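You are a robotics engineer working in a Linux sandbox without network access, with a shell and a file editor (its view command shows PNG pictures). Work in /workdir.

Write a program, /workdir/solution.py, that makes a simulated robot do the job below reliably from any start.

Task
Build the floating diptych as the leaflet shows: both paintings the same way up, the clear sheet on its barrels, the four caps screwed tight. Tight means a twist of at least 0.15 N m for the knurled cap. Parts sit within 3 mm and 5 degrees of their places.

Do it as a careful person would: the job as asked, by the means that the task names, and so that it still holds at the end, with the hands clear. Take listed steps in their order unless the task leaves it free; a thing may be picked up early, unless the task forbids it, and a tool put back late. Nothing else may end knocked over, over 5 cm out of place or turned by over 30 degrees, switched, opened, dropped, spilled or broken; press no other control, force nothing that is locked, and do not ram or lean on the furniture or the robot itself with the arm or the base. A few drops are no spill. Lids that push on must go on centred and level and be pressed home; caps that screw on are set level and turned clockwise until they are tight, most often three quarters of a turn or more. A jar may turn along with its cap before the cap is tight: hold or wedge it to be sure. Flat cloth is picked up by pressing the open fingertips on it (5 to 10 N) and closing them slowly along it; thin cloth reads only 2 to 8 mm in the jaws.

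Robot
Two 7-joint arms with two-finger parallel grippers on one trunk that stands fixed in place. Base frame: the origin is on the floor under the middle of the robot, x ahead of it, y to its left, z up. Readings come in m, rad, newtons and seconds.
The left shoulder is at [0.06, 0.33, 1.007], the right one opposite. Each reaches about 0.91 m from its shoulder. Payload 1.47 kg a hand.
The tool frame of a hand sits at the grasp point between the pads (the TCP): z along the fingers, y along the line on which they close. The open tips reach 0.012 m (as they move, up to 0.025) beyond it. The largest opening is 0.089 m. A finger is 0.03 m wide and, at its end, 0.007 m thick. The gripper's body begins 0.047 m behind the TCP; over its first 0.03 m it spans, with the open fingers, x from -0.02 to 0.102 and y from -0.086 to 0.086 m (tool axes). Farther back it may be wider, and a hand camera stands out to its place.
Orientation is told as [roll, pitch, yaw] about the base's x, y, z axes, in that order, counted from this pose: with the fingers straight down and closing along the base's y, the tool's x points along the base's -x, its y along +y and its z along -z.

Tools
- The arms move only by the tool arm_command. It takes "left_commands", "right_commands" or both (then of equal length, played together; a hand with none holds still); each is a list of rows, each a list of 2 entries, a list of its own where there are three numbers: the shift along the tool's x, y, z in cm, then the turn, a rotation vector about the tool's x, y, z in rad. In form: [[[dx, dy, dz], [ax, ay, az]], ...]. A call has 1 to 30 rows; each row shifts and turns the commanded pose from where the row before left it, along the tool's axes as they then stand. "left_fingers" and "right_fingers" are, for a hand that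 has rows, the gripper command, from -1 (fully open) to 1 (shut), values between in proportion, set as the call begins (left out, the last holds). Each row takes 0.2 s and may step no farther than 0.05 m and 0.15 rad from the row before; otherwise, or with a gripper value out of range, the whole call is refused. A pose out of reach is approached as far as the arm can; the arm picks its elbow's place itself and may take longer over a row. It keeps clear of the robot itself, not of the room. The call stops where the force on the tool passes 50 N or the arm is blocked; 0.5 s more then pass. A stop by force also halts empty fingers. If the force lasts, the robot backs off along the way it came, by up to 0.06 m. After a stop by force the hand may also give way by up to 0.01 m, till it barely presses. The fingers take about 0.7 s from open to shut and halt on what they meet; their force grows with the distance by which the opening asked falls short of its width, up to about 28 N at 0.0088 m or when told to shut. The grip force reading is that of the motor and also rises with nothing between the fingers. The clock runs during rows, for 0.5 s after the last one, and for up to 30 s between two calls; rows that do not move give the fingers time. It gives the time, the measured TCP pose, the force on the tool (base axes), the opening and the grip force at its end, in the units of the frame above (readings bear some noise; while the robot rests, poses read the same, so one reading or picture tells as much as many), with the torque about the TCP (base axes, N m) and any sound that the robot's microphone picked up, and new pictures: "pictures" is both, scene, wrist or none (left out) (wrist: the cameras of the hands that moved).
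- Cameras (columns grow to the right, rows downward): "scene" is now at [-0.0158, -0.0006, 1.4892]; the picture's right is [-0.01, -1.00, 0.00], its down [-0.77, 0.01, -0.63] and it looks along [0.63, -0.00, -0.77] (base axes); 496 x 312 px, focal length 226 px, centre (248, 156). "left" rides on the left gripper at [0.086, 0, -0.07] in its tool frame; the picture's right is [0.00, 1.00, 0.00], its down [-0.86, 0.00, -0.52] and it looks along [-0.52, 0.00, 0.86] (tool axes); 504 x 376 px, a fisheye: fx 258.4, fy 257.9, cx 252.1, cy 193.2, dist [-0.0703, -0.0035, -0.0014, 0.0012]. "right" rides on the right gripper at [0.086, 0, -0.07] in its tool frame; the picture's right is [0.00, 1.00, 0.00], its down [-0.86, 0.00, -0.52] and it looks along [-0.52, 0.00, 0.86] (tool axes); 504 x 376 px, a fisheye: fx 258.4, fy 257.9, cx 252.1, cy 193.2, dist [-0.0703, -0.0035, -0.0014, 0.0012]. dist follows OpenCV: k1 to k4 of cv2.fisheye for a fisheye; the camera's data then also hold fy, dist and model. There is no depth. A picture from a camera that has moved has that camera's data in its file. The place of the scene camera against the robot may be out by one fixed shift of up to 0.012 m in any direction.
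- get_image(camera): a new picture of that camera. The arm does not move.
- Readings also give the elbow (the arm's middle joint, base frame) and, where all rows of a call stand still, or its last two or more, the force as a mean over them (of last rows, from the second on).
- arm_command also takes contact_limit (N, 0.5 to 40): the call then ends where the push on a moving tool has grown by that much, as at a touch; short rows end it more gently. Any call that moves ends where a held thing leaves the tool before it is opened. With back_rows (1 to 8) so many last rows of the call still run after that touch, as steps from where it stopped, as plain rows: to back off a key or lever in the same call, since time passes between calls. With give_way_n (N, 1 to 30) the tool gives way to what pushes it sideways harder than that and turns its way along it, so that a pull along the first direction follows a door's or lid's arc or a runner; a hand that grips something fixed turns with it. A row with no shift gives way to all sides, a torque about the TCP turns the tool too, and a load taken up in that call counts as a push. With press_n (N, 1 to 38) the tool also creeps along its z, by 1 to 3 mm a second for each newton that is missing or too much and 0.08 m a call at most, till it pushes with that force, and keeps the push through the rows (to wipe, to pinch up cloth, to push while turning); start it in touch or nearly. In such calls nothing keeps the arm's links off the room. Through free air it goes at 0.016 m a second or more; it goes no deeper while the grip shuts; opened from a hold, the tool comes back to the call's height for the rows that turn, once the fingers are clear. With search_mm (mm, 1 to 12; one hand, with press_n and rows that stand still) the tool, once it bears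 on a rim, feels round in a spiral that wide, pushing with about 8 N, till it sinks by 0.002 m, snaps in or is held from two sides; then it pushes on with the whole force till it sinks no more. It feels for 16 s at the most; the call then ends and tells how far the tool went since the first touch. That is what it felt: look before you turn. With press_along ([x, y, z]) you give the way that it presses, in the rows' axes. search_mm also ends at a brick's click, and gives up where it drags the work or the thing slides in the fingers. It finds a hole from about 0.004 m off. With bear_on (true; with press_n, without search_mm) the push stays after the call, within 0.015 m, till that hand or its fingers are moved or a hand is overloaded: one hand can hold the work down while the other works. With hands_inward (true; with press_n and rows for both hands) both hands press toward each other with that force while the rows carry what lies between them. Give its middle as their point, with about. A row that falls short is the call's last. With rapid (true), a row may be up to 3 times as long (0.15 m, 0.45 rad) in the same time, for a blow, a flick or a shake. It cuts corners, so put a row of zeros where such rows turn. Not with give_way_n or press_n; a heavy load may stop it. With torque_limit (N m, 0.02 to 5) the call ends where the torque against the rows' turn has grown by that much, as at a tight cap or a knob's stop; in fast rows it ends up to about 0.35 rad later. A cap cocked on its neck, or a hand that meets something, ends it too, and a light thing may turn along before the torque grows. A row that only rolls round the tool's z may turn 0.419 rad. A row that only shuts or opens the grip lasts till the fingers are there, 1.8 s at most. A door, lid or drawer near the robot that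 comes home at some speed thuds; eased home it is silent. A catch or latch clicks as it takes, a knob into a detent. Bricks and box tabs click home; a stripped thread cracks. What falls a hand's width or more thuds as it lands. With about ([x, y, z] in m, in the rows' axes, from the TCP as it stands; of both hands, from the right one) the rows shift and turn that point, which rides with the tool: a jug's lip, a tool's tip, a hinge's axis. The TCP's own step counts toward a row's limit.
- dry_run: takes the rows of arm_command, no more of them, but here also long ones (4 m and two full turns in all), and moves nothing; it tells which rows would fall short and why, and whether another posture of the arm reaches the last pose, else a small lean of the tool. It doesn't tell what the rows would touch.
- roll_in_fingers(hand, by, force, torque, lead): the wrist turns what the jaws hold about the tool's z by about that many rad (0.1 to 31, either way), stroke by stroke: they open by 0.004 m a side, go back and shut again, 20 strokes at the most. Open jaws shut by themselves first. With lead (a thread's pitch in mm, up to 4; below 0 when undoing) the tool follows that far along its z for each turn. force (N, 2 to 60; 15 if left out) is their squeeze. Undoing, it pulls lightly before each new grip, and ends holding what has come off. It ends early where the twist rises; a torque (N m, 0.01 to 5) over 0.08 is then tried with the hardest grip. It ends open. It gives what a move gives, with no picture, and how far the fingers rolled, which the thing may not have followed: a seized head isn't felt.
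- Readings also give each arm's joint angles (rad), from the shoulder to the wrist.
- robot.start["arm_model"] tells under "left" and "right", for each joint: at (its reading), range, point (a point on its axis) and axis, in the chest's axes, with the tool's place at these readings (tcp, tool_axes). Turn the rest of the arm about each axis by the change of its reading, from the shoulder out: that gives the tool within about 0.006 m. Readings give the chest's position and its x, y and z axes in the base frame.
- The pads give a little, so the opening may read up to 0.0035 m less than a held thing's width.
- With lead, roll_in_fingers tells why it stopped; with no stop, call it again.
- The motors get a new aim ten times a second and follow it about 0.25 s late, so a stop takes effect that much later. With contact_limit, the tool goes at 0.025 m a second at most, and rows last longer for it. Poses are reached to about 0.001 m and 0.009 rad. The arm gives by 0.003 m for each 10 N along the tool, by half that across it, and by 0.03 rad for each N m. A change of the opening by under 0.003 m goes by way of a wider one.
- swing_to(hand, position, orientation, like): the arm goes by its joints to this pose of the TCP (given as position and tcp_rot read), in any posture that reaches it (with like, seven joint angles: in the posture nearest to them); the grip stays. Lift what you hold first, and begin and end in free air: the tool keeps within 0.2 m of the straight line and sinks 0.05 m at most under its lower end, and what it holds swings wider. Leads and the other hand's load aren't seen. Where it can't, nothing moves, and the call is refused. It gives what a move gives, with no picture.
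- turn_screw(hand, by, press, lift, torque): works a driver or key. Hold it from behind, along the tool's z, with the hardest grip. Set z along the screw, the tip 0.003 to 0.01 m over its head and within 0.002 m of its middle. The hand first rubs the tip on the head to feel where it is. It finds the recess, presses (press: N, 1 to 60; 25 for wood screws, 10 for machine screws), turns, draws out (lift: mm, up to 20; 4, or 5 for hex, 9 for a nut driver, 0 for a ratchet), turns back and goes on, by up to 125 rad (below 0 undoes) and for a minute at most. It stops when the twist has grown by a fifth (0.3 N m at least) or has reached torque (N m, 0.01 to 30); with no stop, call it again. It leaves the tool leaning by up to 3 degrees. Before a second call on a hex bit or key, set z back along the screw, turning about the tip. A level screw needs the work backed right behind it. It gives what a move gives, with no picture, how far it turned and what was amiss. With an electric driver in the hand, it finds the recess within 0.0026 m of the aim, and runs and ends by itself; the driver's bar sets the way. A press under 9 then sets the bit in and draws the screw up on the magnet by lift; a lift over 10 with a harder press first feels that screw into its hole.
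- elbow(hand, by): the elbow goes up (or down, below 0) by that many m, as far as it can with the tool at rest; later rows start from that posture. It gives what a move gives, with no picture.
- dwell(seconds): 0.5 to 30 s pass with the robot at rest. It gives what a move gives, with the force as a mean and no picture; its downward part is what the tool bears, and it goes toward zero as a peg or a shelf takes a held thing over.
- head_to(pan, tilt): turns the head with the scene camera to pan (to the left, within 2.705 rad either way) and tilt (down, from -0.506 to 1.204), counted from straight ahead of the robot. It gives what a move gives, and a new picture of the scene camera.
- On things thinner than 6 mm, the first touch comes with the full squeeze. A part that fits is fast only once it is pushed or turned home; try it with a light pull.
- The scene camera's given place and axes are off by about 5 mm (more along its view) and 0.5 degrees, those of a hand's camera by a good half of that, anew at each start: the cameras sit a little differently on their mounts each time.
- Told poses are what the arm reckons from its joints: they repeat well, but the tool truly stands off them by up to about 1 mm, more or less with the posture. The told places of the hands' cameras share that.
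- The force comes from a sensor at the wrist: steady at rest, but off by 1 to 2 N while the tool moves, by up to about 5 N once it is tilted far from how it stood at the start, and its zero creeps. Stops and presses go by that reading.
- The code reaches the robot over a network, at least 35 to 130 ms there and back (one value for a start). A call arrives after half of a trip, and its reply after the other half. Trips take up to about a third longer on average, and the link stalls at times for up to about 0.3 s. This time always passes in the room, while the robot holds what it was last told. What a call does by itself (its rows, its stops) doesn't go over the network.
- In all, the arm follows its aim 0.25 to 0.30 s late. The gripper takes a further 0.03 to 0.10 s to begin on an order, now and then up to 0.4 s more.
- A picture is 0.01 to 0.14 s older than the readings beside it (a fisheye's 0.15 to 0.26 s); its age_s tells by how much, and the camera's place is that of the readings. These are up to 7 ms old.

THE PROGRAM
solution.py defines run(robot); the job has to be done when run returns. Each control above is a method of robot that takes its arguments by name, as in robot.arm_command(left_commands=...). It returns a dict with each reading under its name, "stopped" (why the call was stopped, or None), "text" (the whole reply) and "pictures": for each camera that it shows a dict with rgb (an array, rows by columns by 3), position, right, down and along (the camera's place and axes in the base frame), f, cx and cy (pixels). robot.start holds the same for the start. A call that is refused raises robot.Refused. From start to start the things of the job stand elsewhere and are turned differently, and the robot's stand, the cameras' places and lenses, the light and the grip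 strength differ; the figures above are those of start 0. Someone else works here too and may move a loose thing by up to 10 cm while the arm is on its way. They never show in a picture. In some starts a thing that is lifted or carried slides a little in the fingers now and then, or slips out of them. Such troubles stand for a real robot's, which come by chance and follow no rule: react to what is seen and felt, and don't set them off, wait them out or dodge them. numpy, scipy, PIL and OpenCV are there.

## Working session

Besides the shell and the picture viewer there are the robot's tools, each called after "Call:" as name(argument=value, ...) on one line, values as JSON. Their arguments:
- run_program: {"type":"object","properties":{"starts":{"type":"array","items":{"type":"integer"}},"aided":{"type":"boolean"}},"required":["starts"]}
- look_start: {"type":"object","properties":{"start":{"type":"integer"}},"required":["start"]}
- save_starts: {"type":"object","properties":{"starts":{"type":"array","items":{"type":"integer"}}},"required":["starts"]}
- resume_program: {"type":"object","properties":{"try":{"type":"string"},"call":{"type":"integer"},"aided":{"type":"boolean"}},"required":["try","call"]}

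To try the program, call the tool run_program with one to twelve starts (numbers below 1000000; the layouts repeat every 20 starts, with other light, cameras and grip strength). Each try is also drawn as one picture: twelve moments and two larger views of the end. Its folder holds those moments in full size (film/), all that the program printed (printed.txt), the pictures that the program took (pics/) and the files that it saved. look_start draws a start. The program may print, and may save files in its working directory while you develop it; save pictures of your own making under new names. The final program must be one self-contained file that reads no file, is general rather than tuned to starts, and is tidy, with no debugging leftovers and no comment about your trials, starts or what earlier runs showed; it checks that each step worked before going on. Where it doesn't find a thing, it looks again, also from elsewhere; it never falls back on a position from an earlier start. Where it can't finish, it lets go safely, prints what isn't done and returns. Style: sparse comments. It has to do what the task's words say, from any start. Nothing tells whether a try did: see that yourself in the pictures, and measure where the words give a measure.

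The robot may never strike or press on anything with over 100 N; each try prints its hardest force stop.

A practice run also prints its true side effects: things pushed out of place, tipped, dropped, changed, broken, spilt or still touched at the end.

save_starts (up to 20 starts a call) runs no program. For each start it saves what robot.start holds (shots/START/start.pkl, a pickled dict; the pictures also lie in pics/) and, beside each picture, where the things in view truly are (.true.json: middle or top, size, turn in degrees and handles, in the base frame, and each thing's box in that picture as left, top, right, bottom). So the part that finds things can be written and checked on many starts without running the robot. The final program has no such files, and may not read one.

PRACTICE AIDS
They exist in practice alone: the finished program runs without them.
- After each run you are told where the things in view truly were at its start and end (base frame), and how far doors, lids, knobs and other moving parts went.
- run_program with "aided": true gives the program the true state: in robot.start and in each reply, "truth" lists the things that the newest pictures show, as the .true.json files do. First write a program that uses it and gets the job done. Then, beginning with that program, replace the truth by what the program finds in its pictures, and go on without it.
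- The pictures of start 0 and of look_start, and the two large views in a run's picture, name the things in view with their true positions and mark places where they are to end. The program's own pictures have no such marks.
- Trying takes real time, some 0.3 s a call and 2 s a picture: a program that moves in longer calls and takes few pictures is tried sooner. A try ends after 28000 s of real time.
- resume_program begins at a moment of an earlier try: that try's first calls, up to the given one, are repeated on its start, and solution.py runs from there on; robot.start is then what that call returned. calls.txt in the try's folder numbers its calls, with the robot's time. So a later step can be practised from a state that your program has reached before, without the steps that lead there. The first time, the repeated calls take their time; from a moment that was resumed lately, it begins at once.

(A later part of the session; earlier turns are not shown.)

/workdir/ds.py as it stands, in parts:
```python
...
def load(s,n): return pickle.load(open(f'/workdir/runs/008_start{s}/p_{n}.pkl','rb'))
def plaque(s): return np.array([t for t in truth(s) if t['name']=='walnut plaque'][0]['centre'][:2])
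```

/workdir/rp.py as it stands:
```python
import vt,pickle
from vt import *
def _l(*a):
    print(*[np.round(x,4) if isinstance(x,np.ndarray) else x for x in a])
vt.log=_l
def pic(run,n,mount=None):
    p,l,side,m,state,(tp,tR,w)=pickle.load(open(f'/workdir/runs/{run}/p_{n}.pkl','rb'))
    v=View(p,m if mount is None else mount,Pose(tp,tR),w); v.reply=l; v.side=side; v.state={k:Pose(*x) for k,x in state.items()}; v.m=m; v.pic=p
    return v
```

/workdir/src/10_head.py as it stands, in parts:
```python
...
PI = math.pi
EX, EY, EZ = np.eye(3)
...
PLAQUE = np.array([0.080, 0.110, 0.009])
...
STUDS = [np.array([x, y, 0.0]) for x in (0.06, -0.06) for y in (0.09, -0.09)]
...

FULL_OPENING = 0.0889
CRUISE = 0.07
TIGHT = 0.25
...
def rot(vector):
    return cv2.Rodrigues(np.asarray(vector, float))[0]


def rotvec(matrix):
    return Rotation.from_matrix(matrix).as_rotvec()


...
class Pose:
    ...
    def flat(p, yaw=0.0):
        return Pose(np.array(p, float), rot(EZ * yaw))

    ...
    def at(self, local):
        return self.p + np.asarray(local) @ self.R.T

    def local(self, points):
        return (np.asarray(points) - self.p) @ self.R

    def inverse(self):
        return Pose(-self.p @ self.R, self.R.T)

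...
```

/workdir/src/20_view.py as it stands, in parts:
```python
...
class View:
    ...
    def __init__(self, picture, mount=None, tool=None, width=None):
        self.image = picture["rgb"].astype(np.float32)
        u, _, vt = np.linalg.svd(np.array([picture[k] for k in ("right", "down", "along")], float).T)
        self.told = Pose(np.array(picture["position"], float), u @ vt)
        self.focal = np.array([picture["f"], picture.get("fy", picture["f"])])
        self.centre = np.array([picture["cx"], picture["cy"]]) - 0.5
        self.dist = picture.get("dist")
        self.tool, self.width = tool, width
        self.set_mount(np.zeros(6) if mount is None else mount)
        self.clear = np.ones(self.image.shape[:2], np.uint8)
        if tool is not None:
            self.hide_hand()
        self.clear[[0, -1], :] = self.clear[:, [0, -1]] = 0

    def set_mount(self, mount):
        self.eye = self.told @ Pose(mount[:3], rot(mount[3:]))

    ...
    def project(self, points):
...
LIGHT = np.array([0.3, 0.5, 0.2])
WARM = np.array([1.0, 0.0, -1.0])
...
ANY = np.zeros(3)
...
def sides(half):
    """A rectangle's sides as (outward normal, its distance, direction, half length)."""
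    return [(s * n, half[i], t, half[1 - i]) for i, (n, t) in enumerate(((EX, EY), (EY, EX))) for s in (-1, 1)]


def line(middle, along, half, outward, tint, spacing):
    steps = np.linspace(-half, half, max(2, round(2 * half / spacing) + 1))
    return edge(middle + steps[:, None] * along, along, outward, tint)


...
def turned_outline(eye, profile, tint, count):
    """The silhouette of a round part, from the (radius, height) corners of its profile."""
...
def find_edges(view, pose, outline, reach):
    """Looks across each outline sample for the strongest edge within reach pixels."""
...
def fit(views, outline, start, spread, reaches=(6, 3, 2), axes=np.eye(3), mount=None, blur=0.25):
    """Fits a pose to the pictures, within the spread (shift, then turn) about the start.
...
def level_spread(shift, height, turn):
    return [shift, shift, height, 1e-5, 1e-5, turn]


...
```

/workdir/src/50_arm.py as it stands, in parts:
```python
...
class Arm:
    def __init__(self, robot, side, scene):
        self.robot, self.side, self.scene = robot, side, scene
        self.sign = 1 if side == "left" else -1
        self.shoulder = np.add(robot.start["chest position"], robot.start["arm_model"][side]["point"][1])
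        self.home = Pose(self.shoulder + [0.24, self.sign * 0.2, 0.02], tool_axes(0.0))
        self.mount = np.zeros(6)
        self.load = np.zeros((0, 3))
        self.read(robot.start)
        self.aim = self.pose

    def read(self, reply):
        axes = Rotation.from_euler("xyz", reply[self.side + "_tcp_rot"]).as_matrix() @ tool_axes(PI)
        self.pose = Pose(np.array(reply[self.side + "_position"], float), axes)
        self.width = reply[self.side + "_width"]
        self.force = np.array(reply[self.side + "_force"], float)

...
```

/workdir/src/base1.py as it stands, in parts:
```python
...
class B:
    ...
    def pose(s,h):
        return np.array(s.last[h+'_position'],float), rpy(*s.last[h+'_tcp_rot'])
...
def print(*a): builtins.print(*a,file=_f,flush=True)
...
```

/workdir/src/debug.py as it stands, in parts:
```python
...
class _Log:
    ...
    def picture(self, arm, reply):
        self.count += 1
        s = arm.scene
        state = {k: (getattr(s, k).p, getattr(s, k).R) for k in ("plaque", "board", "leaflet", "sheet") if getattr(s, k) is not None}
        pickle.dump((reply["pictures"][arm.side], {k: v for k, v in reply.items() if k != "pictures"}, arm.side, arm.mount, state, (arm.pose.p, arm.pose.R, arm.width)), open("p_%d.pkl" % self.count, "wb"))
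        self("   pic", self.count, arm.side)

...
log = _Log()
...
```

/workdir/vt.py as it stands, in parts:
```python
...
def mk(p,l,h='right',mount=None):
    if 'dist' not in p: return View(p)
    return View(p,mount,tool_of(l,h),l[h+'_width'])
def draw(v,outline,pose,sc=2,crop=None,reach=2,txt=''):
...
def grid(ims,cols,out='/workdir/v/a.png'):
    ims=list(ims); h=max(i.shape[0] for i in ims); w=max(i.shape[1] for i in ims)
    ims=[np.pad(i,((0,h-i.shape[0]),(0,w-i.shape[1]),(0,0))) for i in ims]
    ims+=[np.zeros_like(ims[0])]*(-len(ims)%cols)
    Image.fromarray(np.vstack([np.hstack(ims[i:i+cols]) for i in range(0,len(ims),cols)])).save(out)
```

View /workdir/v/a.png

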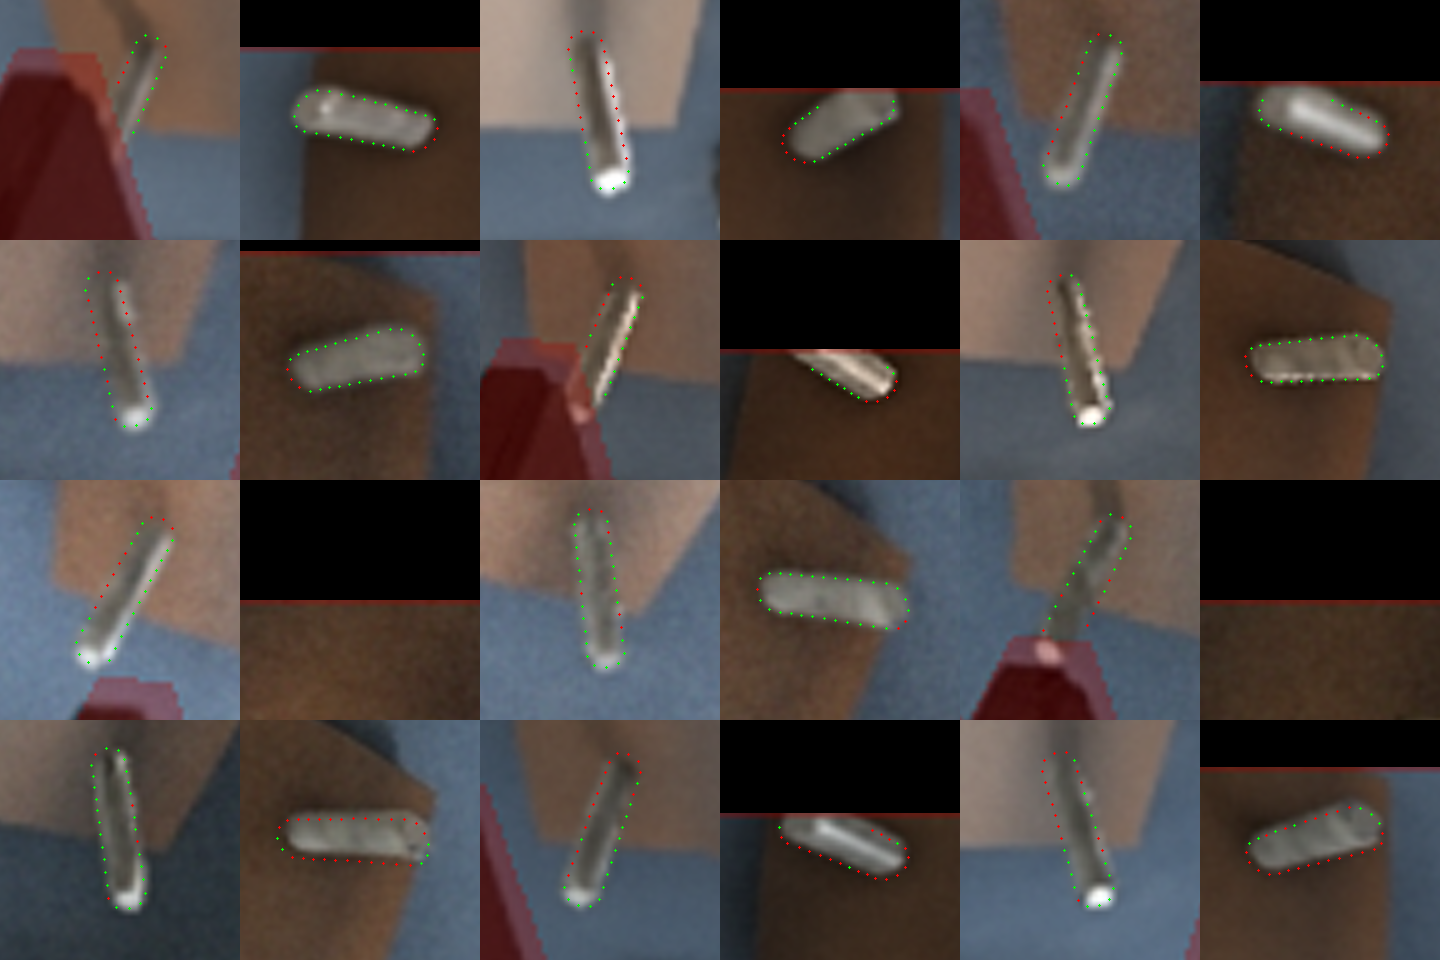

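```bash
cd /workdir && cat > t13.py <<'EOF'
from rp import *
IN=0.0003
def back(eye): return [line(n*(d-IN),t,length-0.003,n,WARM,0.005) for n,d,t,length in sides(PLAQUE) if eye@n<d]
def front(eye,tint): return [line(n*(d-IN),t,length-0.003,n,tint,0.005) for n,d,t,length in sides(PLAQUE) if eye@n>=d]
def foot(eye): return [line(n*d-EZ*0.018,t,length-0.003,n,WARM,0.005) for n,d,t,length in sides(PLAQUE) if eye@n>=d+0.25*eye[2]]
def studs(eye): return [o+np.array([st,[0,0,0],[0,0,0],[0,0,0]]) for st in STUDS for o in [turned_outline(eye-st-EZ*0.02,[(0.0025,-0.02),(0.0025,0.013)],ANY,24)[0]+np.array([EZ*0.02,[0,0,0],[0,0,0],[0,0,0]])]]
V={'old':plaque_outline,'topW':lambda e:back(e)+front(e,WARM),'topL':lambda e:back(e)+front(e,LIGHT),'back':lambda e:back(e),'topL+foot':lambda e:back(e)+front(e,LIGHT)+foot(e),'back+foot':lambda e:back(e)+foot(e)}
T={'009_start36':(0.585,-0.03,136),'009_start38':(0.535,0.12,56),'009_start27':(0.435,0.12,84)}
for name,ol in V.items():
  print('=====',name)
  for r,(x,y,last) in T.items():
    P=Pose.flat([x,y,0.767]); ms={}
    for side,ns in (('left',range(1,7)),('right',range(8,14))):
        vs=[pic(r,n,np.zeros(6)) for n in ns]
        f=fit(vs,ol,P,[0.01,0.01,1e-5,0.001,0.001,0.05],(12,8,4,2,2),mount=np.zeros(6),blur=1e-3)
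        print(r,side[0],(f.pose.p-P.p)*1e3,rotvec(f.pose.R)*1e3,round(f.share,2),f.mount*1e3)
        ms[side]=f.mount
    L=open(f'runs/{r}/log.txt').read().split('\n'); out=[]
    for i,l in enumerate(L):
        if ' plaque [' in l and int(l.split()[0])<=last:
            n=[int(k.split()[2]) for k in L[:i] if '   pic' in k][-1]
            v=pic(r,n,ms['right'])
            g=fit([v],ol,P,level_spread(0.003,1e-5,0.03),(5,3,2),blur=1e-3)
            near=P.local(v.tool.p)*[1,1,0]
            out.append(np.r_[(g.pose.at(near)-P.at(near))[:2]*1e3,g.pose.yaw*1e3,g.share])
    print('    track',len(out),np.mean(out,0),np.std(out,0),np.abs(out).max(0))
EOF
python t13.py
```

```text
===== old
009_start36 l [-1.68  0.3  -0.  ] [-0.63 -1.47  0.1 ] 0.86 [ 3.42  5.59  1.5  -5.    0.57 -1.39]
009_start36 r [-0.44 -0.46  0.  ] [ 1.79 -0.61 -2.79] 0.85 [ 3.88 -0.37  6.69  2.07 -0.96  2.15]
    track 12 [-0.23 -0.46 -1.96  0.88] [0.64 0.38 1.67 0.09] [1.16 0.84 4.33 0.96]
009_start38 l [-0.44  0.78 -0.  ] [ 1.33 -0.55 -5.75] 0.92 [ 3.6   0.56 -5.7   4.33 -8.48  4.3 ]
009_start38 r [-0.52  1.18 -0.  ] [ 0.4  -1.07 -1.53] 0.78 [ 2.07  1.6   2.85  2.03 -4.32 13.6 ]
    track 1 [-1.69  1.39  2.    0.66] [0. 0. 0. 0.] [1.69 1.39 2.   0.66]
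009_start27 l [ 0.22  0.38 -0.  ] [ 0.04 -1.68 -1.96] 0.85 [ 0.82 -3.41 -4.    1.35 -0.81  5.06]
009_start27 r [-0.08 -0.63 -0.  ] [ 0.24  1.72 -7.57] 0.95 [-0.01  0.86  0.59  2.71 -5.93  8.7 ]
    track 5 [-0.31 -0.68 -6.75  0.87] [0.31 0.33 0.94 0.04] [0.59 1.13 8.46 0.92]
===== topW
009_start36 l [-1.58  0.22 -0.  ] [-0.93 -0.38  4.61] 0.88 [ 2.73  6.5   2.37 -1.97  3.7  -5.87]
009_start36 r [-0.56 -0.53  0.  ] [ 1.59 -0.55 -4.97] 0.92 [ 4.64  0.75  7.7   5.4  -3.88  3.38]
    track 12 [-0.76 -0.61 -4.45  0.9 ] [0.75 0.8  1.79 0.05] [2.38 1.73 6.88 0.96]
009_start38 l [-0.6  1.  -0. ] [-0.33 -1.15 -1.98] 0.95 [ 2.18  1.67 -4.79  7.66 -3.36  0.08]
009_start38 r [-0.94  1.46  0.  ] [-0.94 -1.88  0.02] 0.86 [ 2.17  3.94  3.78  9.03 -4.94 12.8 ]
    track 1 [-2.45  1.71  2.41  0.62] [0. 0. 0. 0.] [2.45 1.71 2.41 0.62]
009_start27 l [ 0.14  0.84 -0.  ] [-1.99 -1.08  5.37] 0.89 [-1.15 -1.47 -2.47  6.58  6.85 -1.47]
009_start27 r [-0.25 -0.67 -0.  ] [ 0.36  0.68 -7.5 ] 0.92 [ 0.22  1.4   1.42  4.16 -6.84  8.55]
    track 5 [-0.42 -0.83 -7.2   0.89] [0.25 0.46 0.66 0.06] [0.87 1.43 7.75 0.97]
===== topL
009_start36 l [-1.5  0.4 -0. ] [-1.01 -0.05 -0.87] 0.94 [ 3.67  4.95  2.25 -7.21 -0.12 -1.11]
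009_start36 r [-0.42 -0.42  0.  ] [ 1.47 -0.65 -2.61] 0.95 [ 3.97 -0.47  7.35  1.78 -1.29  1.68]
    track 12 [-0.36 -0.13 -1.92  0.86] [0.58 0.64 1.23 0.08] [1.58 1.13 3.99 0.98]
009_start38 l [-0.47  0.86 -0.  ] [ 0.44 -0.41 -3.52] 0.98 [ 2.85  0.67 -5.05  4.78 -5.61  1.29]
009_start38 r [-0.72  1.33 -0.  ] [ 0.44 -1.41 -3.99] 0.81 [ 2.86  2.44  3.43  4.78 -7.24 14.72]
    track 1 [-2.03  1.32 -1.42  0.67] [0. 0. 0. 0.] [2.03 1.32 1.42 0.67]
009_start27 l [ 0.22  0.56 -0.  ] [-0.91 -0.75  1.65] 0.94 [-0.33 -2.88 -3.01  2.65  3.83  1.11]
009_start27 r [-0.05 -0.63 -0.  ] [ 0.02  2.3  -7.23] 0.9 [ 0.1   0.82  1.32  2.45 -6.4   8.51]
    track 5 [-0.38 -0.32 -6.33  0.87] [0.23 0.8  0.55 0.07] [0.62 1.16 7.16 0.98]
===== back
009_start36 l [-1.65 -0.12 -0.  ] [ 0.69 -1.2   1.36] 0.94 [ 2.34  4.83  1.71 -6.8   4.77 -3.01]
009_start36 r [-0.44 -0.52  0.  ] [ 1.76 -0.09 -4.16] 0.98 [ 4.14  0.18  7.55  3.68 -2.06  2.84]
    track 12 [-0.56 -0.86 -3.05  0.89] [0.77 0.6  1.96 0.09] [2.05 1.93 5.14 1.  ]
009_start38 l [-0.49  0.64 -0.  ] [ 1.72 -0.83 -5.1 ] 0.99 [ 2.7   0.53 -5.22  4.59 -5.12  2.78]
009_start38 r [-0.95  1.29 -0.  ] [ 0.53 -2.54 -3.81] 0.87 [ 3.07  3.09  3.54  6.5  -8.06 14.94]
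    track 1 [-3.56  1.13  5.9   0.54] [0. 0. 0. 0.] [3.56 1.13 5.9  0.54]
009_start27 l [ 0.13  0.4  -0.  ] [ 0.04 -1.75  0.8 ] 0.97 [-0.64 -2.99 -3.09  2.4   4.84  1.85]
009_start27 r [-0.19 -0.6  -0.  ] [-0.27  1.45 -7.64] 0.98 [ 0.29  1.44  1.42  4.31 -7.18  8.78]
    track 5 [-0.47 -1.04 -6.9   0.87] [0.38 0.79 1.01 0.1 ] [0.82 2.45 7.76 0.96]
===== topL+foot
009_start36 l [-1.5  0.4 -0. ] [-1.01 -0.05 -0.87] 0.94 [ 3.67  4.95  2.25 -7.21 -0.12 -1.11]
009_start36 r [-0.42 -0.42  0.  ] [ 1.47 -0.65 -2.61] 0.95 [ 3.97 -0.47  7.35  1.78 -1.29  1.68]
    track 12 [-0.33 -0.11 -1.72  0.86] [0.54 0.64 1.4  0.08] [1.46 1.13 3.99 0.95]
009_start38 l [-0.47  0.86 -0.  ] [ 0.44 -0.41 -3.52] 0.98 [ 2.85  0.67 -5.05  4.78 -5.61  1.29]
009_start38 r [-0.72  1.33 -0.  ] [ 0.44 -1.41 -3.99] 0.81 [ 2.86  2.44  3.43  4.78 -7.24 14.72]
    track 1 [-2.03  1.32 -1.42  0.67] [0. 0. 0. 0.] [2.03 1.32 1.42 0.67]
009_start27 l [ 0.22  0.56 -0.  ] [-0.91 -0.75  1.65] 0.94 [-0.33 -2.88 -3.01  2.65  3.83  1.11]
009_start27 r [-0.   -0.73  0.  ] [ 0.8   2.31 -7.18] 0.91 [ 0.02  0.39  1.33  1.06 -6.13  8.18]
    track 5 [-0.33 -0.79 -6.12  0.88] [0.27 0.42 0.47 0.07] [0.77 1.18 6.86 0.98]
===== back+foot
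009_start36 l [-1.65 -0.12 -0.  ] [ 0.69 -1.2   1.36] 0.94 [ 2.34  4.83  1.71 -6.8   4.77 -3.01]
009_start36 r [-0.44 -0.52  0.  ] [ 1.76 -0.09 -4.16] 0.98 [ 4.14  0.18  7.55  3.68 -2.06  2.84]
    track 12 [-0.42 -0.84 -2.55  0.89] [0.58 0.59 1.72 0.08] [1.54 1.91 5.14 1.  ]
009_start38 l [-0.49  0.64 -0.  ] [ 1.72 -0.83 -5.1 ] 0.99 [ 2.7   0.53 -5.22  4.59 -5.12  2.78]
009_start38 r [-0.95  1.29 -0.  ] [ 0.53 -2.54 -3.81] 0.87 [ 3.07  3.09  3.54  6.5  -8.06 14.94]
    track 1 [-3.56  1.13  5.9   0.54] [0. 0. 0. 0.] [3.56 1.13 5.9  0.54]
009_start27 l [ 0.13  0.4  -0.  ] [ 0.04 -1.75  0.8 ] 0.97 [-0.64 -2.99 -3.09  2.4   4.84  1.85]
009_start27 r [-0.16 -0.67 -0.  ] [ 0.21  1.59 -7.52] 0.98 [ 0.22  1.19  1.41  3.52 -6.94  8.61]
    track 5 [-0.32 -0.77 -6.76  0.88] [0.33 0.38 0.93 0.1 ] [0.69 1.17 7.87 0.98]
```

```bash
cd /workdir && cat > t14.py <<'EOF'
from rp import *
for r in ('009_start36','009_start38','009_start27'):
    D=[]
    for n in range(1,45):
        v=pic(r,n); c=v.tool.inverse()@v.told
        D.append(np.r_[c.p*1e3,rotvec(c.R@rot(EY*0.545)@rot(EZ*-PI/2))*1e3,v.pic['age_s']])
    D=np.array(D); D[:,:6]-=np.median(D[:,:6],0)
    print(r,'std',D.std(0),'max',np.abs(D).max(0))
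    print(D[7:13])
print(repr(v.pic['position']),v.pic['position'].tolist(),v.pic['along'].tolist())
EOF
python t14.py
```

```text
009_start36 std [0.4  0.34 0.69 0.69 0.62 0.66 0.02] max [1.42 1.1  1.78 1.82 1.7  1.85 0.24]
[[-0.43 -0.1   0.22  0.07  0.62 -0.58  0.22]
 [ 0.12  0.59 -0.19 -0.9   0.49  1.17  0.24]
 [-0.22 -0.04 -0.18  0.53  0.06  1.02  0.22]
 [ 0.18 -0.07  0.03  0.2   0.12 -0.09  0.23]
 [-0.33  0.07  0.42  0.93 -0.91  0.59  0.21]
 [ 0.02 -0.53 -0.05 -1.82 -0.7   1.16  0.24]]
009_start38 std [0.29 0.26 0.37 0.73 0.78 0.75 0.02] max [0.9  0.58 1.19 1.71 1.95 1.63 0.24]
[[-0.02 -0.26  0.41 -0.59 -0.55 -0.23  0.23]
 [-0.13  0.17  0.21 -0.05 -0.68 -0.76  0.23]
 [ 0.1  -0.19  0.09  0.45  0.94  0.9   0.21]
 [ 0.27 -0.57 -0.13  1.61  0.82  0.18  0.23]
 [ 0.03  0.1  -0.01  0.12 -0.68  1.02  0.21]
 [ 0.09  0.21 -0.11 -0.55  0.62  0.61  0.21]]
009_start27 std [0.27 0.32 0.39 1.08 1.07 0.79 0.01] max [0.82 0.68 1.02 3.6  2.28 1.49 0.25]
[[ 0.01 -0.38  0.02 -1.22 -0.82 -1.39  0.23]
 [-0.04  0.39  0.05  0.52  1.06 -0.15  0.24]
 [ 0.16 -0.33 -0.11 -0.03 -0.16  0.03  0.24]
 [ 0.55 -0.06 -0.14 -0.05 -1.37 -1.44  0.24]
 [ 0.16  0.11 -0.55 -0.48 -0.29 -0.09  0.24]
 [ 0.5   0.61  0.12  3.6  -1.49 -0.14  0.23]]
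array([0.51, 0.62, 0.9 ]) [0.5121, 0.6199, 0.8972] [-0.5086, -0.6101, -0.6076]
```

```bash
cd /workdir && cat > t14.py <<'EOF'
from rp import *
for r in ('009_start36',):
    D=[];S=[]
    for n in range(1,45):
        v=pic(r,n); c=v.tool.inverse()@v.told
        D.append(np.r_[c.p*1e3,rotvec(c.R@rot(EY*0.545)@rot(EZ*-PI/2))*1e3]); S.append(v.side)
    D=np.array(D); print(np.median(D,0)); D-=np.median(D,0)
    for n,(s,d) in enumerate(zip(S,D)): print(n+1,s[0],d)
EOF
python t14.py; grep -n "" runs/009_start36/calls.txt | sed -n 18,32p | cut -c1-200
```

```text
[  86.1     0.14  -70.65 -530.89 -530.03 -147.59]
1 l [ 0.19  0.02  1.65  0.44 -0.29  1.03]
2 l [ 1.25 -1.1   1.69  0.68 -0.13  0.22]
3 l [-0.02  0.04  1.67  0.02  0.3   0.93]
4 l [-0.12  0.22  1.26  0.04  0.11 -0.26]
5 l [ 0.41  0.15  1.75  0.85 -0.82 -0.97]
6 l [ 1.42  0.69  1.68 -0.75  0.45 -0.16]
7 l [ 0.14 -0.27  1.63 -0.22 -0.68  0.97]
8 r [-0.43 -0.1   0.22  0.07  0.62 -0.58]
9 r [ 0.12  0.59 -0.19 -0.9   0.49  1.17]
10 r [-0.22 -0.04 -0.18  0.53  0.06  1.02]
11 r [ 0.18 -0.07  0.03  0.2   0.12 -0.09]
12 r [-0.33  0.07  0.42  0.93 -0.91  0.59]
13 r [ 0.02 -0.53 -0.05 -1.82 -0.7   1.16]
14 r [ 0.33  0.37 -0.13  1.21 -0.13  0.2 ]
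15 r [ 0.26  0.12 -0.43 -0.81  0.63 -0.49]
16 r [ 0.21  0.02  0.   -0.33 -0.02 -0.08]
17 r [ 0.56 -0.02  0.04 -1.41 -0.29 -0.42]
18 r [ 0.34 -0.02 -0.23  0.07 -0.75 -0.26]
19 r [ 0.19 -0.56 -0.02  0.3   0.33  0.5 ]
20 r [ 0.19 -0.63 -0.22 -1.22  0.5   1.85]
21 r [-0.18  0.08  0.31  0.04  0.02 -0.89]
22 r [-0.2   0.38  0.09  0.42 -1.12  0.36]
23 r [-0.31  0.1   0.02 -0.05  0.17 -0.33]
24 r [ 0.27  0.37  0.03 -0.08 -1.12 -0.69]
25 r [ 0.4  -0.4  -0.05 -0.65 -0.12  0.96]
26 r [ 0.5  -0.2  -0.15 -0.5   1.06  0.41]
27 r [-0.33  0.09 -0.08  1.46  0.39 -0.2 ]
28 r [-0.33 -0.05 -0.18  0.1  -0.14  0.08]
29 r [-0.52 -0.36 -0.18 -0.03  0.7  -0.43]
30 r [-0.26 -0.21  0.12 -0.02  1.16 -0.48]
31 r [-0.26  0.09 -0.19 -0.02  0.78 -0.23]
32 r [-0.28 -0.   -0.29 -0.13  0.29  0.27]
33 r [-0.15 -0.2   0.48 -0.58 -0.78 -0.76]
34 r [-0.2  -0.   -0.12 -0.58  0.52 -0.62]
35 r [-0.48  0.52 -0.45  0.14 -0.86  0.43]
36 r [-0.15  0.1  -0.35 -0.34 -0.59  0.39]
37 r [-0.33 -0.18  0.01  0.14 -0.02  0.68]
38 r [-0.32 -0.25 -0.13 -0.32 -0.14  0.28]
39 r [-0.2   0.   -0.05  1.15 -0.33 -0.47]
40 r [ 0.1   0.   -0.05  0.78  0.16 -1.05]
41 r [-0.18  0.14  0.08 -0.49  0.43  0.37]
42 r [ 0.07  0.04 -0.   -0.48 -0.25  0.37]
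43 l [ 0.46 -0.72  1.78  0.95  1.7  -0.36]
44 l [ 0.42 -0.46  1.02  0.74 -0.55 -0.08]
18:18 38.1 s arm_command
19:19 42.2 s arm_command
20:20 42.3 s get_image
21:21 46.3 s arm_command
22:22 46.4 s get_image
23:23 50.3 s arm_command
24:24 50.4 s get_image
25:25 52.2 s arm_command
26:26 52.3 s get_image
27:27 54.2 s arm_command
28:28 54.3 s get_image
29:29 58.2 s arm_command
30:30 58.3 s get_image
31:31 65.0 s arm_command
32:32 66.1 s arm_command
```

```bash
cd /workdir && cat > t14.py <<'EOF'
from rp import *
for r in ('009_start36','009_start38','009_start27'):
  for side in ('left','right'):
    A=[];b=[]
    for n in range(1,55):
        try: v=pic(r,n)
        except Exception: break
        if v.side!=side: continue
        A.append(np.c_[v.tool.R,np.eye(3)]); b.append(v.told.p-v.tool.p)
    A=np.vstack(A);b=np.concatenate(b); x=np.linalg.lstsq(A,b,rcond=None)[0]
    print(r,side,len(b)//3,'tool',x[:3]*1e3,'base',x[3:]*1e3,'res',(A@x-b).reshape(-1,3).std(0)*1e3)
v=pic('009_start36',8); print(repr((v.tool.inverse()@v.told).R))
EOF
python t14.py; cat start0/pics/000_right.json | head -c 900
```

```text
009_start36 left 15 tool [ 87.22   0.08 -69.34] base [-0.78  0.39 -0.4 ] res [0.18 0.18 0.12]
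009_start36 right 39 tool [ 86.21  -0.02 -70.12] base [-0.31 -0.26  0.57] res [0.18 0.14 0.19]
009_start38 left 7 tool [ 86.41   0.05 -70.52] base [-0.1   0.59 -0.94] res [0.1  0.12 0.22]
009_start38 right 43 tool [ 86.24   0.04 -69.66] base [-0.25  0.07  0.85] res [0.16 0.15 0.17]
009_start27 left 13 tool [ 86.24  -0.18 -69.9 ] base [-0.19  0.62 -0.29] res [0.17 0.2  0.08]
009_start27 right 38 tool [ 86.21  -0.04 -69.97] base [-0.28  0.08  0.59] res [0.18 0.17 0.17]
array([[ 0.  , -0.86, -0.52],
       [ 1.  ,  0.  , -0.  ],
       [ 0.  , -0.52,  0.86]])
{"position": [0.2415, -0.6284, 1.169], "right": [0.0019, 1.0, 0.0004], "down": [0.8552, -0.0019, 0.5181], "along": [0.5181, -0.0007, -0.8552], "f": 258.4, "cx": 252.1, "cy": 193.2, "fy": 257.9, "dist": [-0.0703, -0.0035, -0.0014, 0.0012], "model": "fisheye", "age_s": 0.227}
```

```bash
cd /workdir && cat > t15.py <<'EOF'
from rp import *
IN=0.0003
def back(eye): return [line(n*(d-IN),t,length-0.003,n,WARM,0.005) for n,d,t,length in sides(PLAQUE) if eye@n<d]
a=math.atan2(0.5181,0.8552)
NOM=Pose(np.array([0.0862,0,-0.07]),np.array([[0,-math.cos(a),-math.sin(a)],[1,0,0],[0,-math.sin(a),math.cos(a)]]))
def rms(vs,ol,pose):
    R=[]
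    for v in vs:
        local,normal,found,w,_=find_edges(v,pose,ol,2); R.append(((found-v.project(pose.at(local)))*normal).sum(1)[w>0.3])
    return np.median(np.abs(np.concatenate(R)))
sets=[(f'009_start{s}',h,xy,[pic(f'009_start{s}',n,np.zeros(6)) for n in ns]) for s,xy in ((36,(0.585,-0.03)),(38,(0.535,0.12)),(27,(0.435,0.12))) for h,ns in (('left',range(1,7)),('right',range(8,14)))]
sets+=[(s,h,plaque(s),[mk(*load(s,f'c{h[0]}{k}'),h) for k in range(4)]) for s in STARTS for h in ('left','right')]
for mode in (0,1,2):
    out=[]
    for r,h,xy,vs in sets:
        vs=[copy.copy(v) for v in vs]
        for v in vs:
            d=(v.tool@NOM).p-v.told.p
            v.told=Pose(v.told.p+d*[0,1,-1][mode],v.told.R); v.set_mount(np.zeros(6))
        P=Pose.flat([*xy,0.767])
        f=fit(vs,back,P,[0.01,0.01,0.02,0.001,0.001,0.05 if len(vs)>4 else 1e-4],(12,8,4,2,2),mount=np.zeros(6),blur=1e-3)
        out.append(np.r_[(f.pose.p-P.p)*1e3,rms(vs,back,f.pose),f.share])
    out=np.array(out)
    for k,h in enumerate('lr'): print(mode,h,out[k::2].mean(0),out[k::2].std(0))
EOF
python t15.py
```

```text
0 l [-0.27 -0.14 -1.01  0.18  0.96] [0.66 0.5  0.53 0.05 0.05]
0 r [ 0.03 -0.02 -0.45  0.2   0.95] [0.57 0.6  1.34 0.07 0.05]
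1 l [-0.19 -0.12 -0.64  0.18  0.96] [0.34 0.27 0.64 0.04 0.03]
1 r [ 0.03  0.01 -0.92  0.2   0.95] [0.49 0.56 1.03 0.06 0.05]
2 l [-0.35 -0.17 -1.45  0.19  0.94] [1.19 0.92 0.65 0.04 0.06]
2 r [ 0.   -0.02  0.2   0.2   0.94] [0.75 0.75 1.86 0.05 0.06]
```

```bash
cd /workdir && cat > t16.py <<'EOF'
exec(open('t15.py').read().split('for mode in')[0])
from scipy.optimize import least_squares
for r,h,xy,vs in sets[:14]:
    for v in vs:
        v.told=Pose((v.tool@NOM).p,v.told.R); v.set_mount(np.zeros(6))
    P=Pose.flat([*xy,0.767])
    f=fit(vs,back,P,[0.01,0.01,0.02,0.001,0.001,0.05 if len(vs)>4 else 1e-4],(12,8,4,2,2),mount=np.zeros(6),blur=1e-3)
    seen=[find_edges(v,f.pose,back,2) for v in vs]
    f0=[v.focal.copy() for v in vs]; c0=[v.centre.copy() for v in vs]; d0=np.array(vs[0].dist)
    def res(x,free):
        out=[]
        pose=Pose.flat(P.p+[x[0],x[1],0],x[2])
        for v,(local,normal,found,w,_),ff,cc in zip(vs,seen,f0,c0):
            v.set_mount(x[3:9]); v.focal=ff*(1+x[9]*free); v.centre=cc+x[10:12]*1000*free; v.dist=d0+[x[12]*free,0,0,0]
            out.append(((found-v.project(pose.at(local)))*normal).sum(1)*np.sqrt(w))
        return np.r_[np.concatenate(out),x[9:]*10,x[2]*(1e4 if len(vs)<5 else 1)]
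    o=[r,h[0],'z %.1f'%((f.pose.p[2]-.767)*1e3),'med %.2f'%rms(vs,back,f.pose),f0[0],c0[0]]
    for free in (0,1):
        s=least_squares(res,np.r_[0,0,0,f.mount,0,0,0,0],args=(free,),loss='cauchy',f_scale=0.4,x_scale=1e-3)
        o+=['| %.2f'%np.median(np.abs(s.fun)),s.x[9:]*1e3 if free else '']
    print(*o)
EOF
python t16.py
```

```text
009_start36 l z -1.1 med 0.13 [258.4 257.9] [251.6 192.7] | 0.16  | 0.13 [-9.16 -0.33 -0.55 13.7 ]
009_start36 r z -0.6 med 0.13 [258.4 257.9] [251.6 192.7] | 0.14  | 0.11 [-11.36   4.23   1.46  12.64]
009_start38 l z 0.1 med 0.15 [258.4 257.9] [251.6 192.7] | 0.15  | 0.12 [ 2.88 -0.22  2.11  3.77]
009_start38 r z 0.3 med 0.23 [258.4 257.9] [251.6 192.7] | 0.24  | 0.23 [12.17 -0.38 -0.17 -5.09]
009_start27 l z -0.5 med 0.16 [258.4 257.9] [251.6 192.7] | 0.18  | 0.14 [-0.46 -1.17 -0.86  9.95]
009_start27 r z -0.9 med 0.11 [258.4 257.9] [251.6 192.7] | 0.13  | 0.14 [-3.27  1.43  1.18  4.68]
0 l z -1.2 med 0.26 [258.4 257.9] [251.6 192.7] | 0.28  | 0.20 [-2.93  4.86  5.08 11.27]
0 r z -1.7 med 0.21 [258.4 257.9] [251.6 192.7] | 0.22  | 0.19 [-1.86  0.9   6.73  8.15]
2 l z 0.2 med 0.14 [258.4 257.9] [251.6 192.7] | 0.15  | 0.13 [7.19 2.62 0.88 3.6 ]
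2 r z 0.1 med 0.21 [258.4 257.9] [251.6 192.7] | 0.20  | 0.20 [2.41 0.22 3.42 3.68]
3 l z -0.9 med 0.22 [258.4 257.9] [251.6 192.7] | 0.23  | 0.19 [-0.26  0.21  6.38  7.18]
3 r z -1.4 med 0.27 [258.4 257.9] [251.6 192.7] | 0.23  | 0.21 [-0.53  5.24  5.97 17.7 ]
5 l z -1.6 med 0.16 [258.4 257.9] [251.6 192.7] | 0.15  | 0.13 [-7.64 -0.36  5.2  15.  ]
5 r z 0.5 med 0.18 [258.4 257.9] [251.6 192.7] | 0.16  | 0.16 [ 6.11  0.29  0.61 -3.01]
```

```bash
cd /workdir && python - <<'EOF'
import re
s=open('src/20_view.py').read()
s=s.replace('''        self.told = Pose(np.array(picture["position"], float), u @ vt)
''','''        self.told = Pose(np.array(picture["position"], float) if tool is None else tool.at(HAND_CAMERA), u @ vt)
''')
open('src/20_view.py','w').write(s)
s=open('src/10_head.py').read()
s=s.replace("FULL_OPENING = 0.0889\n","HAND_CAMERA = np.array([0.086, 0.0, -0.07])\nFULL_OPENING = 0.0889\n")
open('src/10_head.py','w').write(s)
s=open('t13.py').read()
s=re.sub(r"V=\{.*\}\n","V={'topL':lambda e:back(e)+front(e,LIGHT),'topLW':lambda e:back(e)+front(e,LIGHT+WARM),'back':lambda e:back(e),'back+foot':lambda e:back(e)+foot(e),'back+studs':lambda e:back(e)+studs(e),'all':lambda e:back(e)+front(e,LIGHT)+studs(e)}\n",s)
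s=s.replace("        print(r,side[0]","        if side=='right': print(r,side[0]")
open('t13.py','w').write(s)
EOF
python t13.py
```

```text
===== topL
009_start36 r [-0.06 -0.18 -0.  ] [ 0.98  0.13 -1.5 ] 0.95 [ 4.43 -0.14  6.63  2.6  -2.32  0.51]
    track 12 [-0.01 -0.05 -1.12  0.88] [0.63 0.64 1.34 0.07] [1.51 1.27 3.56 0.98]
009_start38 r [-0.62  1.18  0.  ] [ 0.35 -0.84 -2.88] 0.86 [ 2.71  2.56  2.91  5.1  -6.67 14.26]
    track 1 [-1.5   1.16 -0.72  0.68] [0. 0. 0. 0.] [1.5  1.16 0.72 0.68]
009_start27 r [ 0.26 -1.01 -0.  ] [ 0.35  1.29 -5.21] 0.95 [-0.22  0.43  0.6   0.93 -4.89  6.41]
    track 5 [ 0.02 -0.31 -3.77  0.87] [0.17 0.98 0.67 0.06] [0.31 1.4  4.72 0.98]
===== topLW
009_start36 r [-0.17 -0.26 -0.  ] [ 1.22 -0.4  -1.99] 0.97 [ 4.74  0.29  6.79  3.74 -3.43  0.79]
    track 12 [-0.19 -0.17 -1.97  0.91] [0.67 0.61 1.2  0.06] [1.79 1.41 4.15 0.98]
009_start38 r [-0.65  1.21  0.  ] [-0.08 -0.94 -1.14] 0.87 [ 2.68  3.05  3.07  6.48 -6.68 13.42]
    track 1 [-1.68  1.22  1.18  0.69] [0. 0. 0. 0.] [1.68 1.22 1.18 0.69]
009_start27 r [ 0.2  -0.99 -0.  ] [ 0.33  0.79 -5.42] 0.97 [-0.19  0.72  0.61  1.81 -4.96  6.53]
    track 5 [-0.11 -0.87 -4.3   0.91] [0.25 0.52 0.51 0.06] [0.56 1.35 5.02 0.98]
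===== back
009_start36 r [-0.08 -0.15 -0.  ] [ 0.7   0.2  -1.03] 0.98 [ 4.41  0.04  6.69  3.08 -2.25  0.13]
    track 12 [-0.35 -0.57 -0.22  0.9 ] [1.01 0.5  2.18 0.08] [2.91 1.38 3.08 1.  ]
009_start38 r [-0.8   1.13  0.  ] [ 0.43 -2.18 -1.89] 0.91 [ 2.74  3.09  3.03  6.58 -6.82 14.03]
    track 1 [-2.66  1.06  6.08  0.56] [0. 0. 0. 0.] [2.66 1.06 6.08 0.56]
009_start27 r [ 0.17 -0.88 -0.  ] [-0.5   0.98 -5.51] 0.98 [-0.07  1.16  0.65  3.17 -5.5   7.09]
    track 5 [-0.04 -1.21 -4.34  0.86] [0.56 1.03 2.28 0.11] [0.8  3.06 6.88 0.97]
===== back+foot
009_start36 r [-0.08 -0.15 -0.  ] [ 0.7   0.2  -1.03] 0.98 [ 4.41  0.04  6.69  3.08 -2.25  0.13]
    track 12 [-0.04 -0.56  0.17  0.9 ] [0.6  0.49 1.82 0.08] [1.23 1.38 2.97 1.  ]
009_start38 r [-0.8   1.13  0.  ] [ 0.43 -2.18 -1.89] 0.91 [ 2.74  3.09  3.03  6.58 -6.82 14.03]
    track 1 [-2.66  1.06  6.08  0.56] [0. 0. 0. 0.] [2.66 1.06 6.08 0.56]
009_start27 r [ 0.18 -0.91 -0.  ] [-0.33  1.03 -5.56] 0.98 [-0.07  1.05  0.65  2.8  -5.48  6.97]
    track 5 [ 0.19 -0.77 -3.88  0.87] [0.37 0.46 1.8  0.11] [0.73 1.3  6.24 0.97]
===== back+studs
009_start36 r [-0.13 -0.17 -0.  ] [ 0.39 -0.02 -2.35] 0.82 [ 4.53  0.61  6.9   4.86 -2.54  0.59]
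    track 12 [-0.15 -0.43 -0.88  0.75] [0.66 0.33 2.45 0.05] [1.71 1.08 4.53 0.83]
009_start38 r [-0.75  1.3   0.  ] [-0.51 -1.95 -2.28] 0.78 [ 2.52  2.83  2.98  5.89 -5.9  13.84]
    track 1 [-1.05  1.35 -0.46  0.56] [0. 0. 0. 0.] [1.05 1.35 0.46 0.56]
009_start27 r [ 0.1  -0.72 -0.  ] [-1.96  0.4  -4.75] 0.89 [ 0.    1.34  0.76  3.59 -5.51  5.76]
    track 5 [ 0.12 -0.74 -3.06  0.76] [0.52 0.5  1.72 0.05] [0.84 1.25 5.91 0.81]
===== all
009_start36 r [-0.16 -0.17 -0.  ] [ 0.59 -0.49 -1.9 ] 0.81 [ 4.58  0.33  6.8   4.03 -2.74  0.38]
    track 12 [-0.16 -0.13 -0.98  0.76] [0.65 0.56 1.61 0.05] [1.69 1.13 4.31 0.87]
009_start38 r [-0.66  1.33  0.  ] [-0.47 -1.25 -3.28] 0.77 [ 2.52  2.63  2.91  5.42 -5.95 14.55]
    track 1 [-1.48  1.27  0.63  0.61] [0. 0. 0. 0.] [1.48 1.27 0.63 0.61]
009_start27 r [ 0.16 -0.73 -0.  ] [-1.84  0.45 -4.45] 0.85 [-0.17  1.09  0.66  2.91 -4.67  5.54]
    track 5 [ 0.05 -0.39 -2.35  0.75] [0.16 0.8  1.72 0.03] [0.3  1.26 5.67 0.8 ]
```

```bash
cd /workdir && cat > t17.py <<'EOF'
exec(open('t13.py').read().split('for name,ol')[0])
r='009_start38'; P=Pose.flat([0.535,0.12,0.767]); ol=V['back']
vs=[pic(r,n,np.zeros(6)) for n in range(8,14)]
f=fit(vs,ol,P,[0.01,0.01,1e-5,0.001,0.001,0.05],(12,8,4,2,2),mount=np.zeros(6),blur=1e-3)
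L=open(f'runs/{r}/log.txt').read().split('\n')
hov=[[int(k.split()[2]) for k in L[:i] if '   pic' in k][-1] for i,l in enumerate(L) if ' plaque [' in l]
print(hov)
for n in list(range(8,14))+hov[:5]:
    v=pic(r,n,f.mount)
    g=fit([v],V['topLW'],f.pose,[0.01]*3+[0.03]*3,(8,5,3,2),blur=1e-3)
    print(n,v.tool.p,round(v.tool.yaw,2),round(v.tool.tilt,2),(g.pose.p-P.p)*1e3,rotvec(g.pose.R)*1e3,round(g.share,2),g.count)
grid([draw(pic(r,n,f.mount),V['topLW'],f.pose,sc=2) for n in (hov[0],8)],1)
EOF
python t17.py
```

```text
[22, 25, 26, 29, 30, 33, 34, 37, 40, 41, 44, 45, 48, 49, 50]
8 [0.56 0.15 0.91] 0.76 0.08 [-0.2   1.    0.86] [ 4.08 -4.85 -2.31] 0.93 137
9 [0.55 0.09 0.88] -1.14 0.0 [-1.25  1.08  0.42] [ -2.57 -13.22  -2.12] 0.99 139
10 [0.56 0.08 0.88] 0.76 0.0 [-0.64  0.97 -0.13] [ 4.27 -3.43 -2.68] 0.94 137
11 [0.52 0.1  0.88] 0.76 0.55 [-1.46  1.62 -0.92] [ 6.67 -0.56  3.68] 0.98 127
12 [0.55 0.2  0.88] 0.76 0.16 [-0.62  1.82  0.76] [ 0.17 -9.86 -1.26] 0.98 125
13 [0.5  0.14 0.88] 2.66 0.0 [-0.38  0.77  0.17] [ 0.58  0.99 -1.74] 0.94 131
22 [0.53 0.16 0.84] 0.01 0.01 [-1.61  0.97  0.87] [ -2.8  -10.3    0.04] 0.84 108
25 [0.53 0.16 0.84] 0.0 0.0 [-2.8   4.31  0.7 ] [  6.22  -6.89 -11.07] 0.84 107
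26 [0.53 0.16 0.84] -0.01 0.0 [-2.81  4.22  0.52] [  2.33  -9.38 -10.36] 0.84 107
29 [0.53 0.16 0.84] -0.02 0.01 [-4.94  7.61  0.64] [  4.92  -8.91 -17.56] 0.81 104
30 [0.53 0.17 0.84] -0.02 0.01 [-4.83  7.41  0.57] [  5.69  -9.4  -18.11] 0.82 105
```

View /workdir/v/a.png

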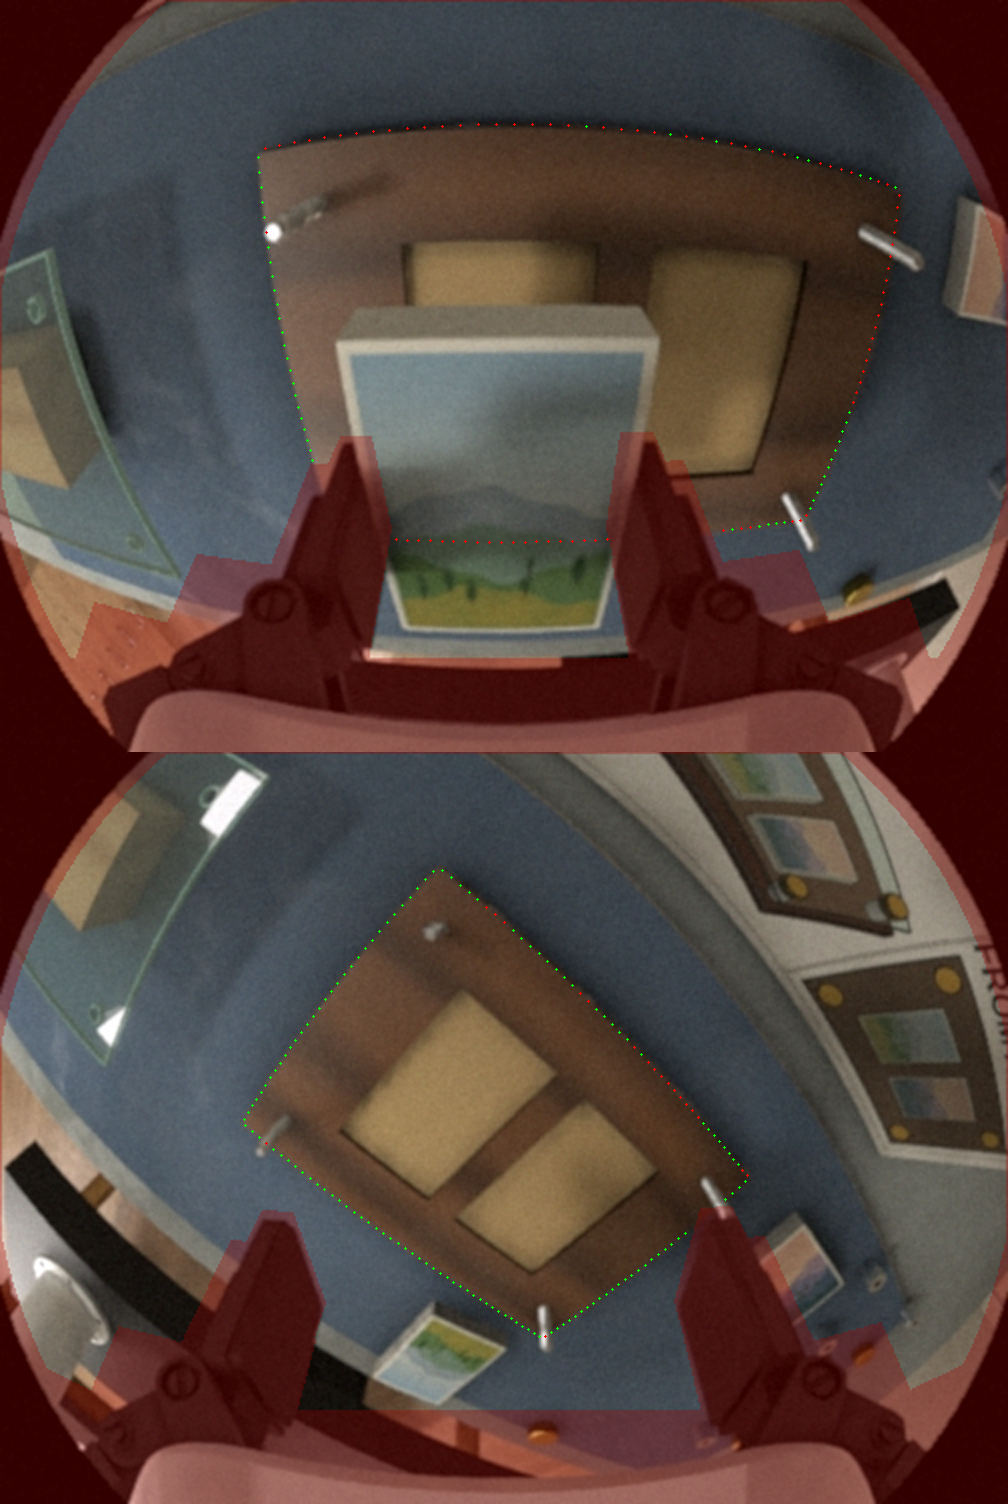

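```bash
cd /workdir && cat > t18.py <<'EOF'
from rp import *
ims=[]
for r in ('009_start36','009_start27'):
    L=open(f'runs/{r}/log.txt').read().split('\n')
    hov=[[int(k.split()[2]) for k in L[:i] if '   pic' in k][-1] for i,l in enumerate(L) if ' grip air' in l][2:6]
    print(hov)
    for n in hov:
        v=pic(r,n); ims.append(draw(v,None,None,sc=3)[250:800,570:945])
grid(ims,4)
EOF
python t18.py
```

```text
[29, 33, 37, 41]
[29, 33, 37, 41]
```

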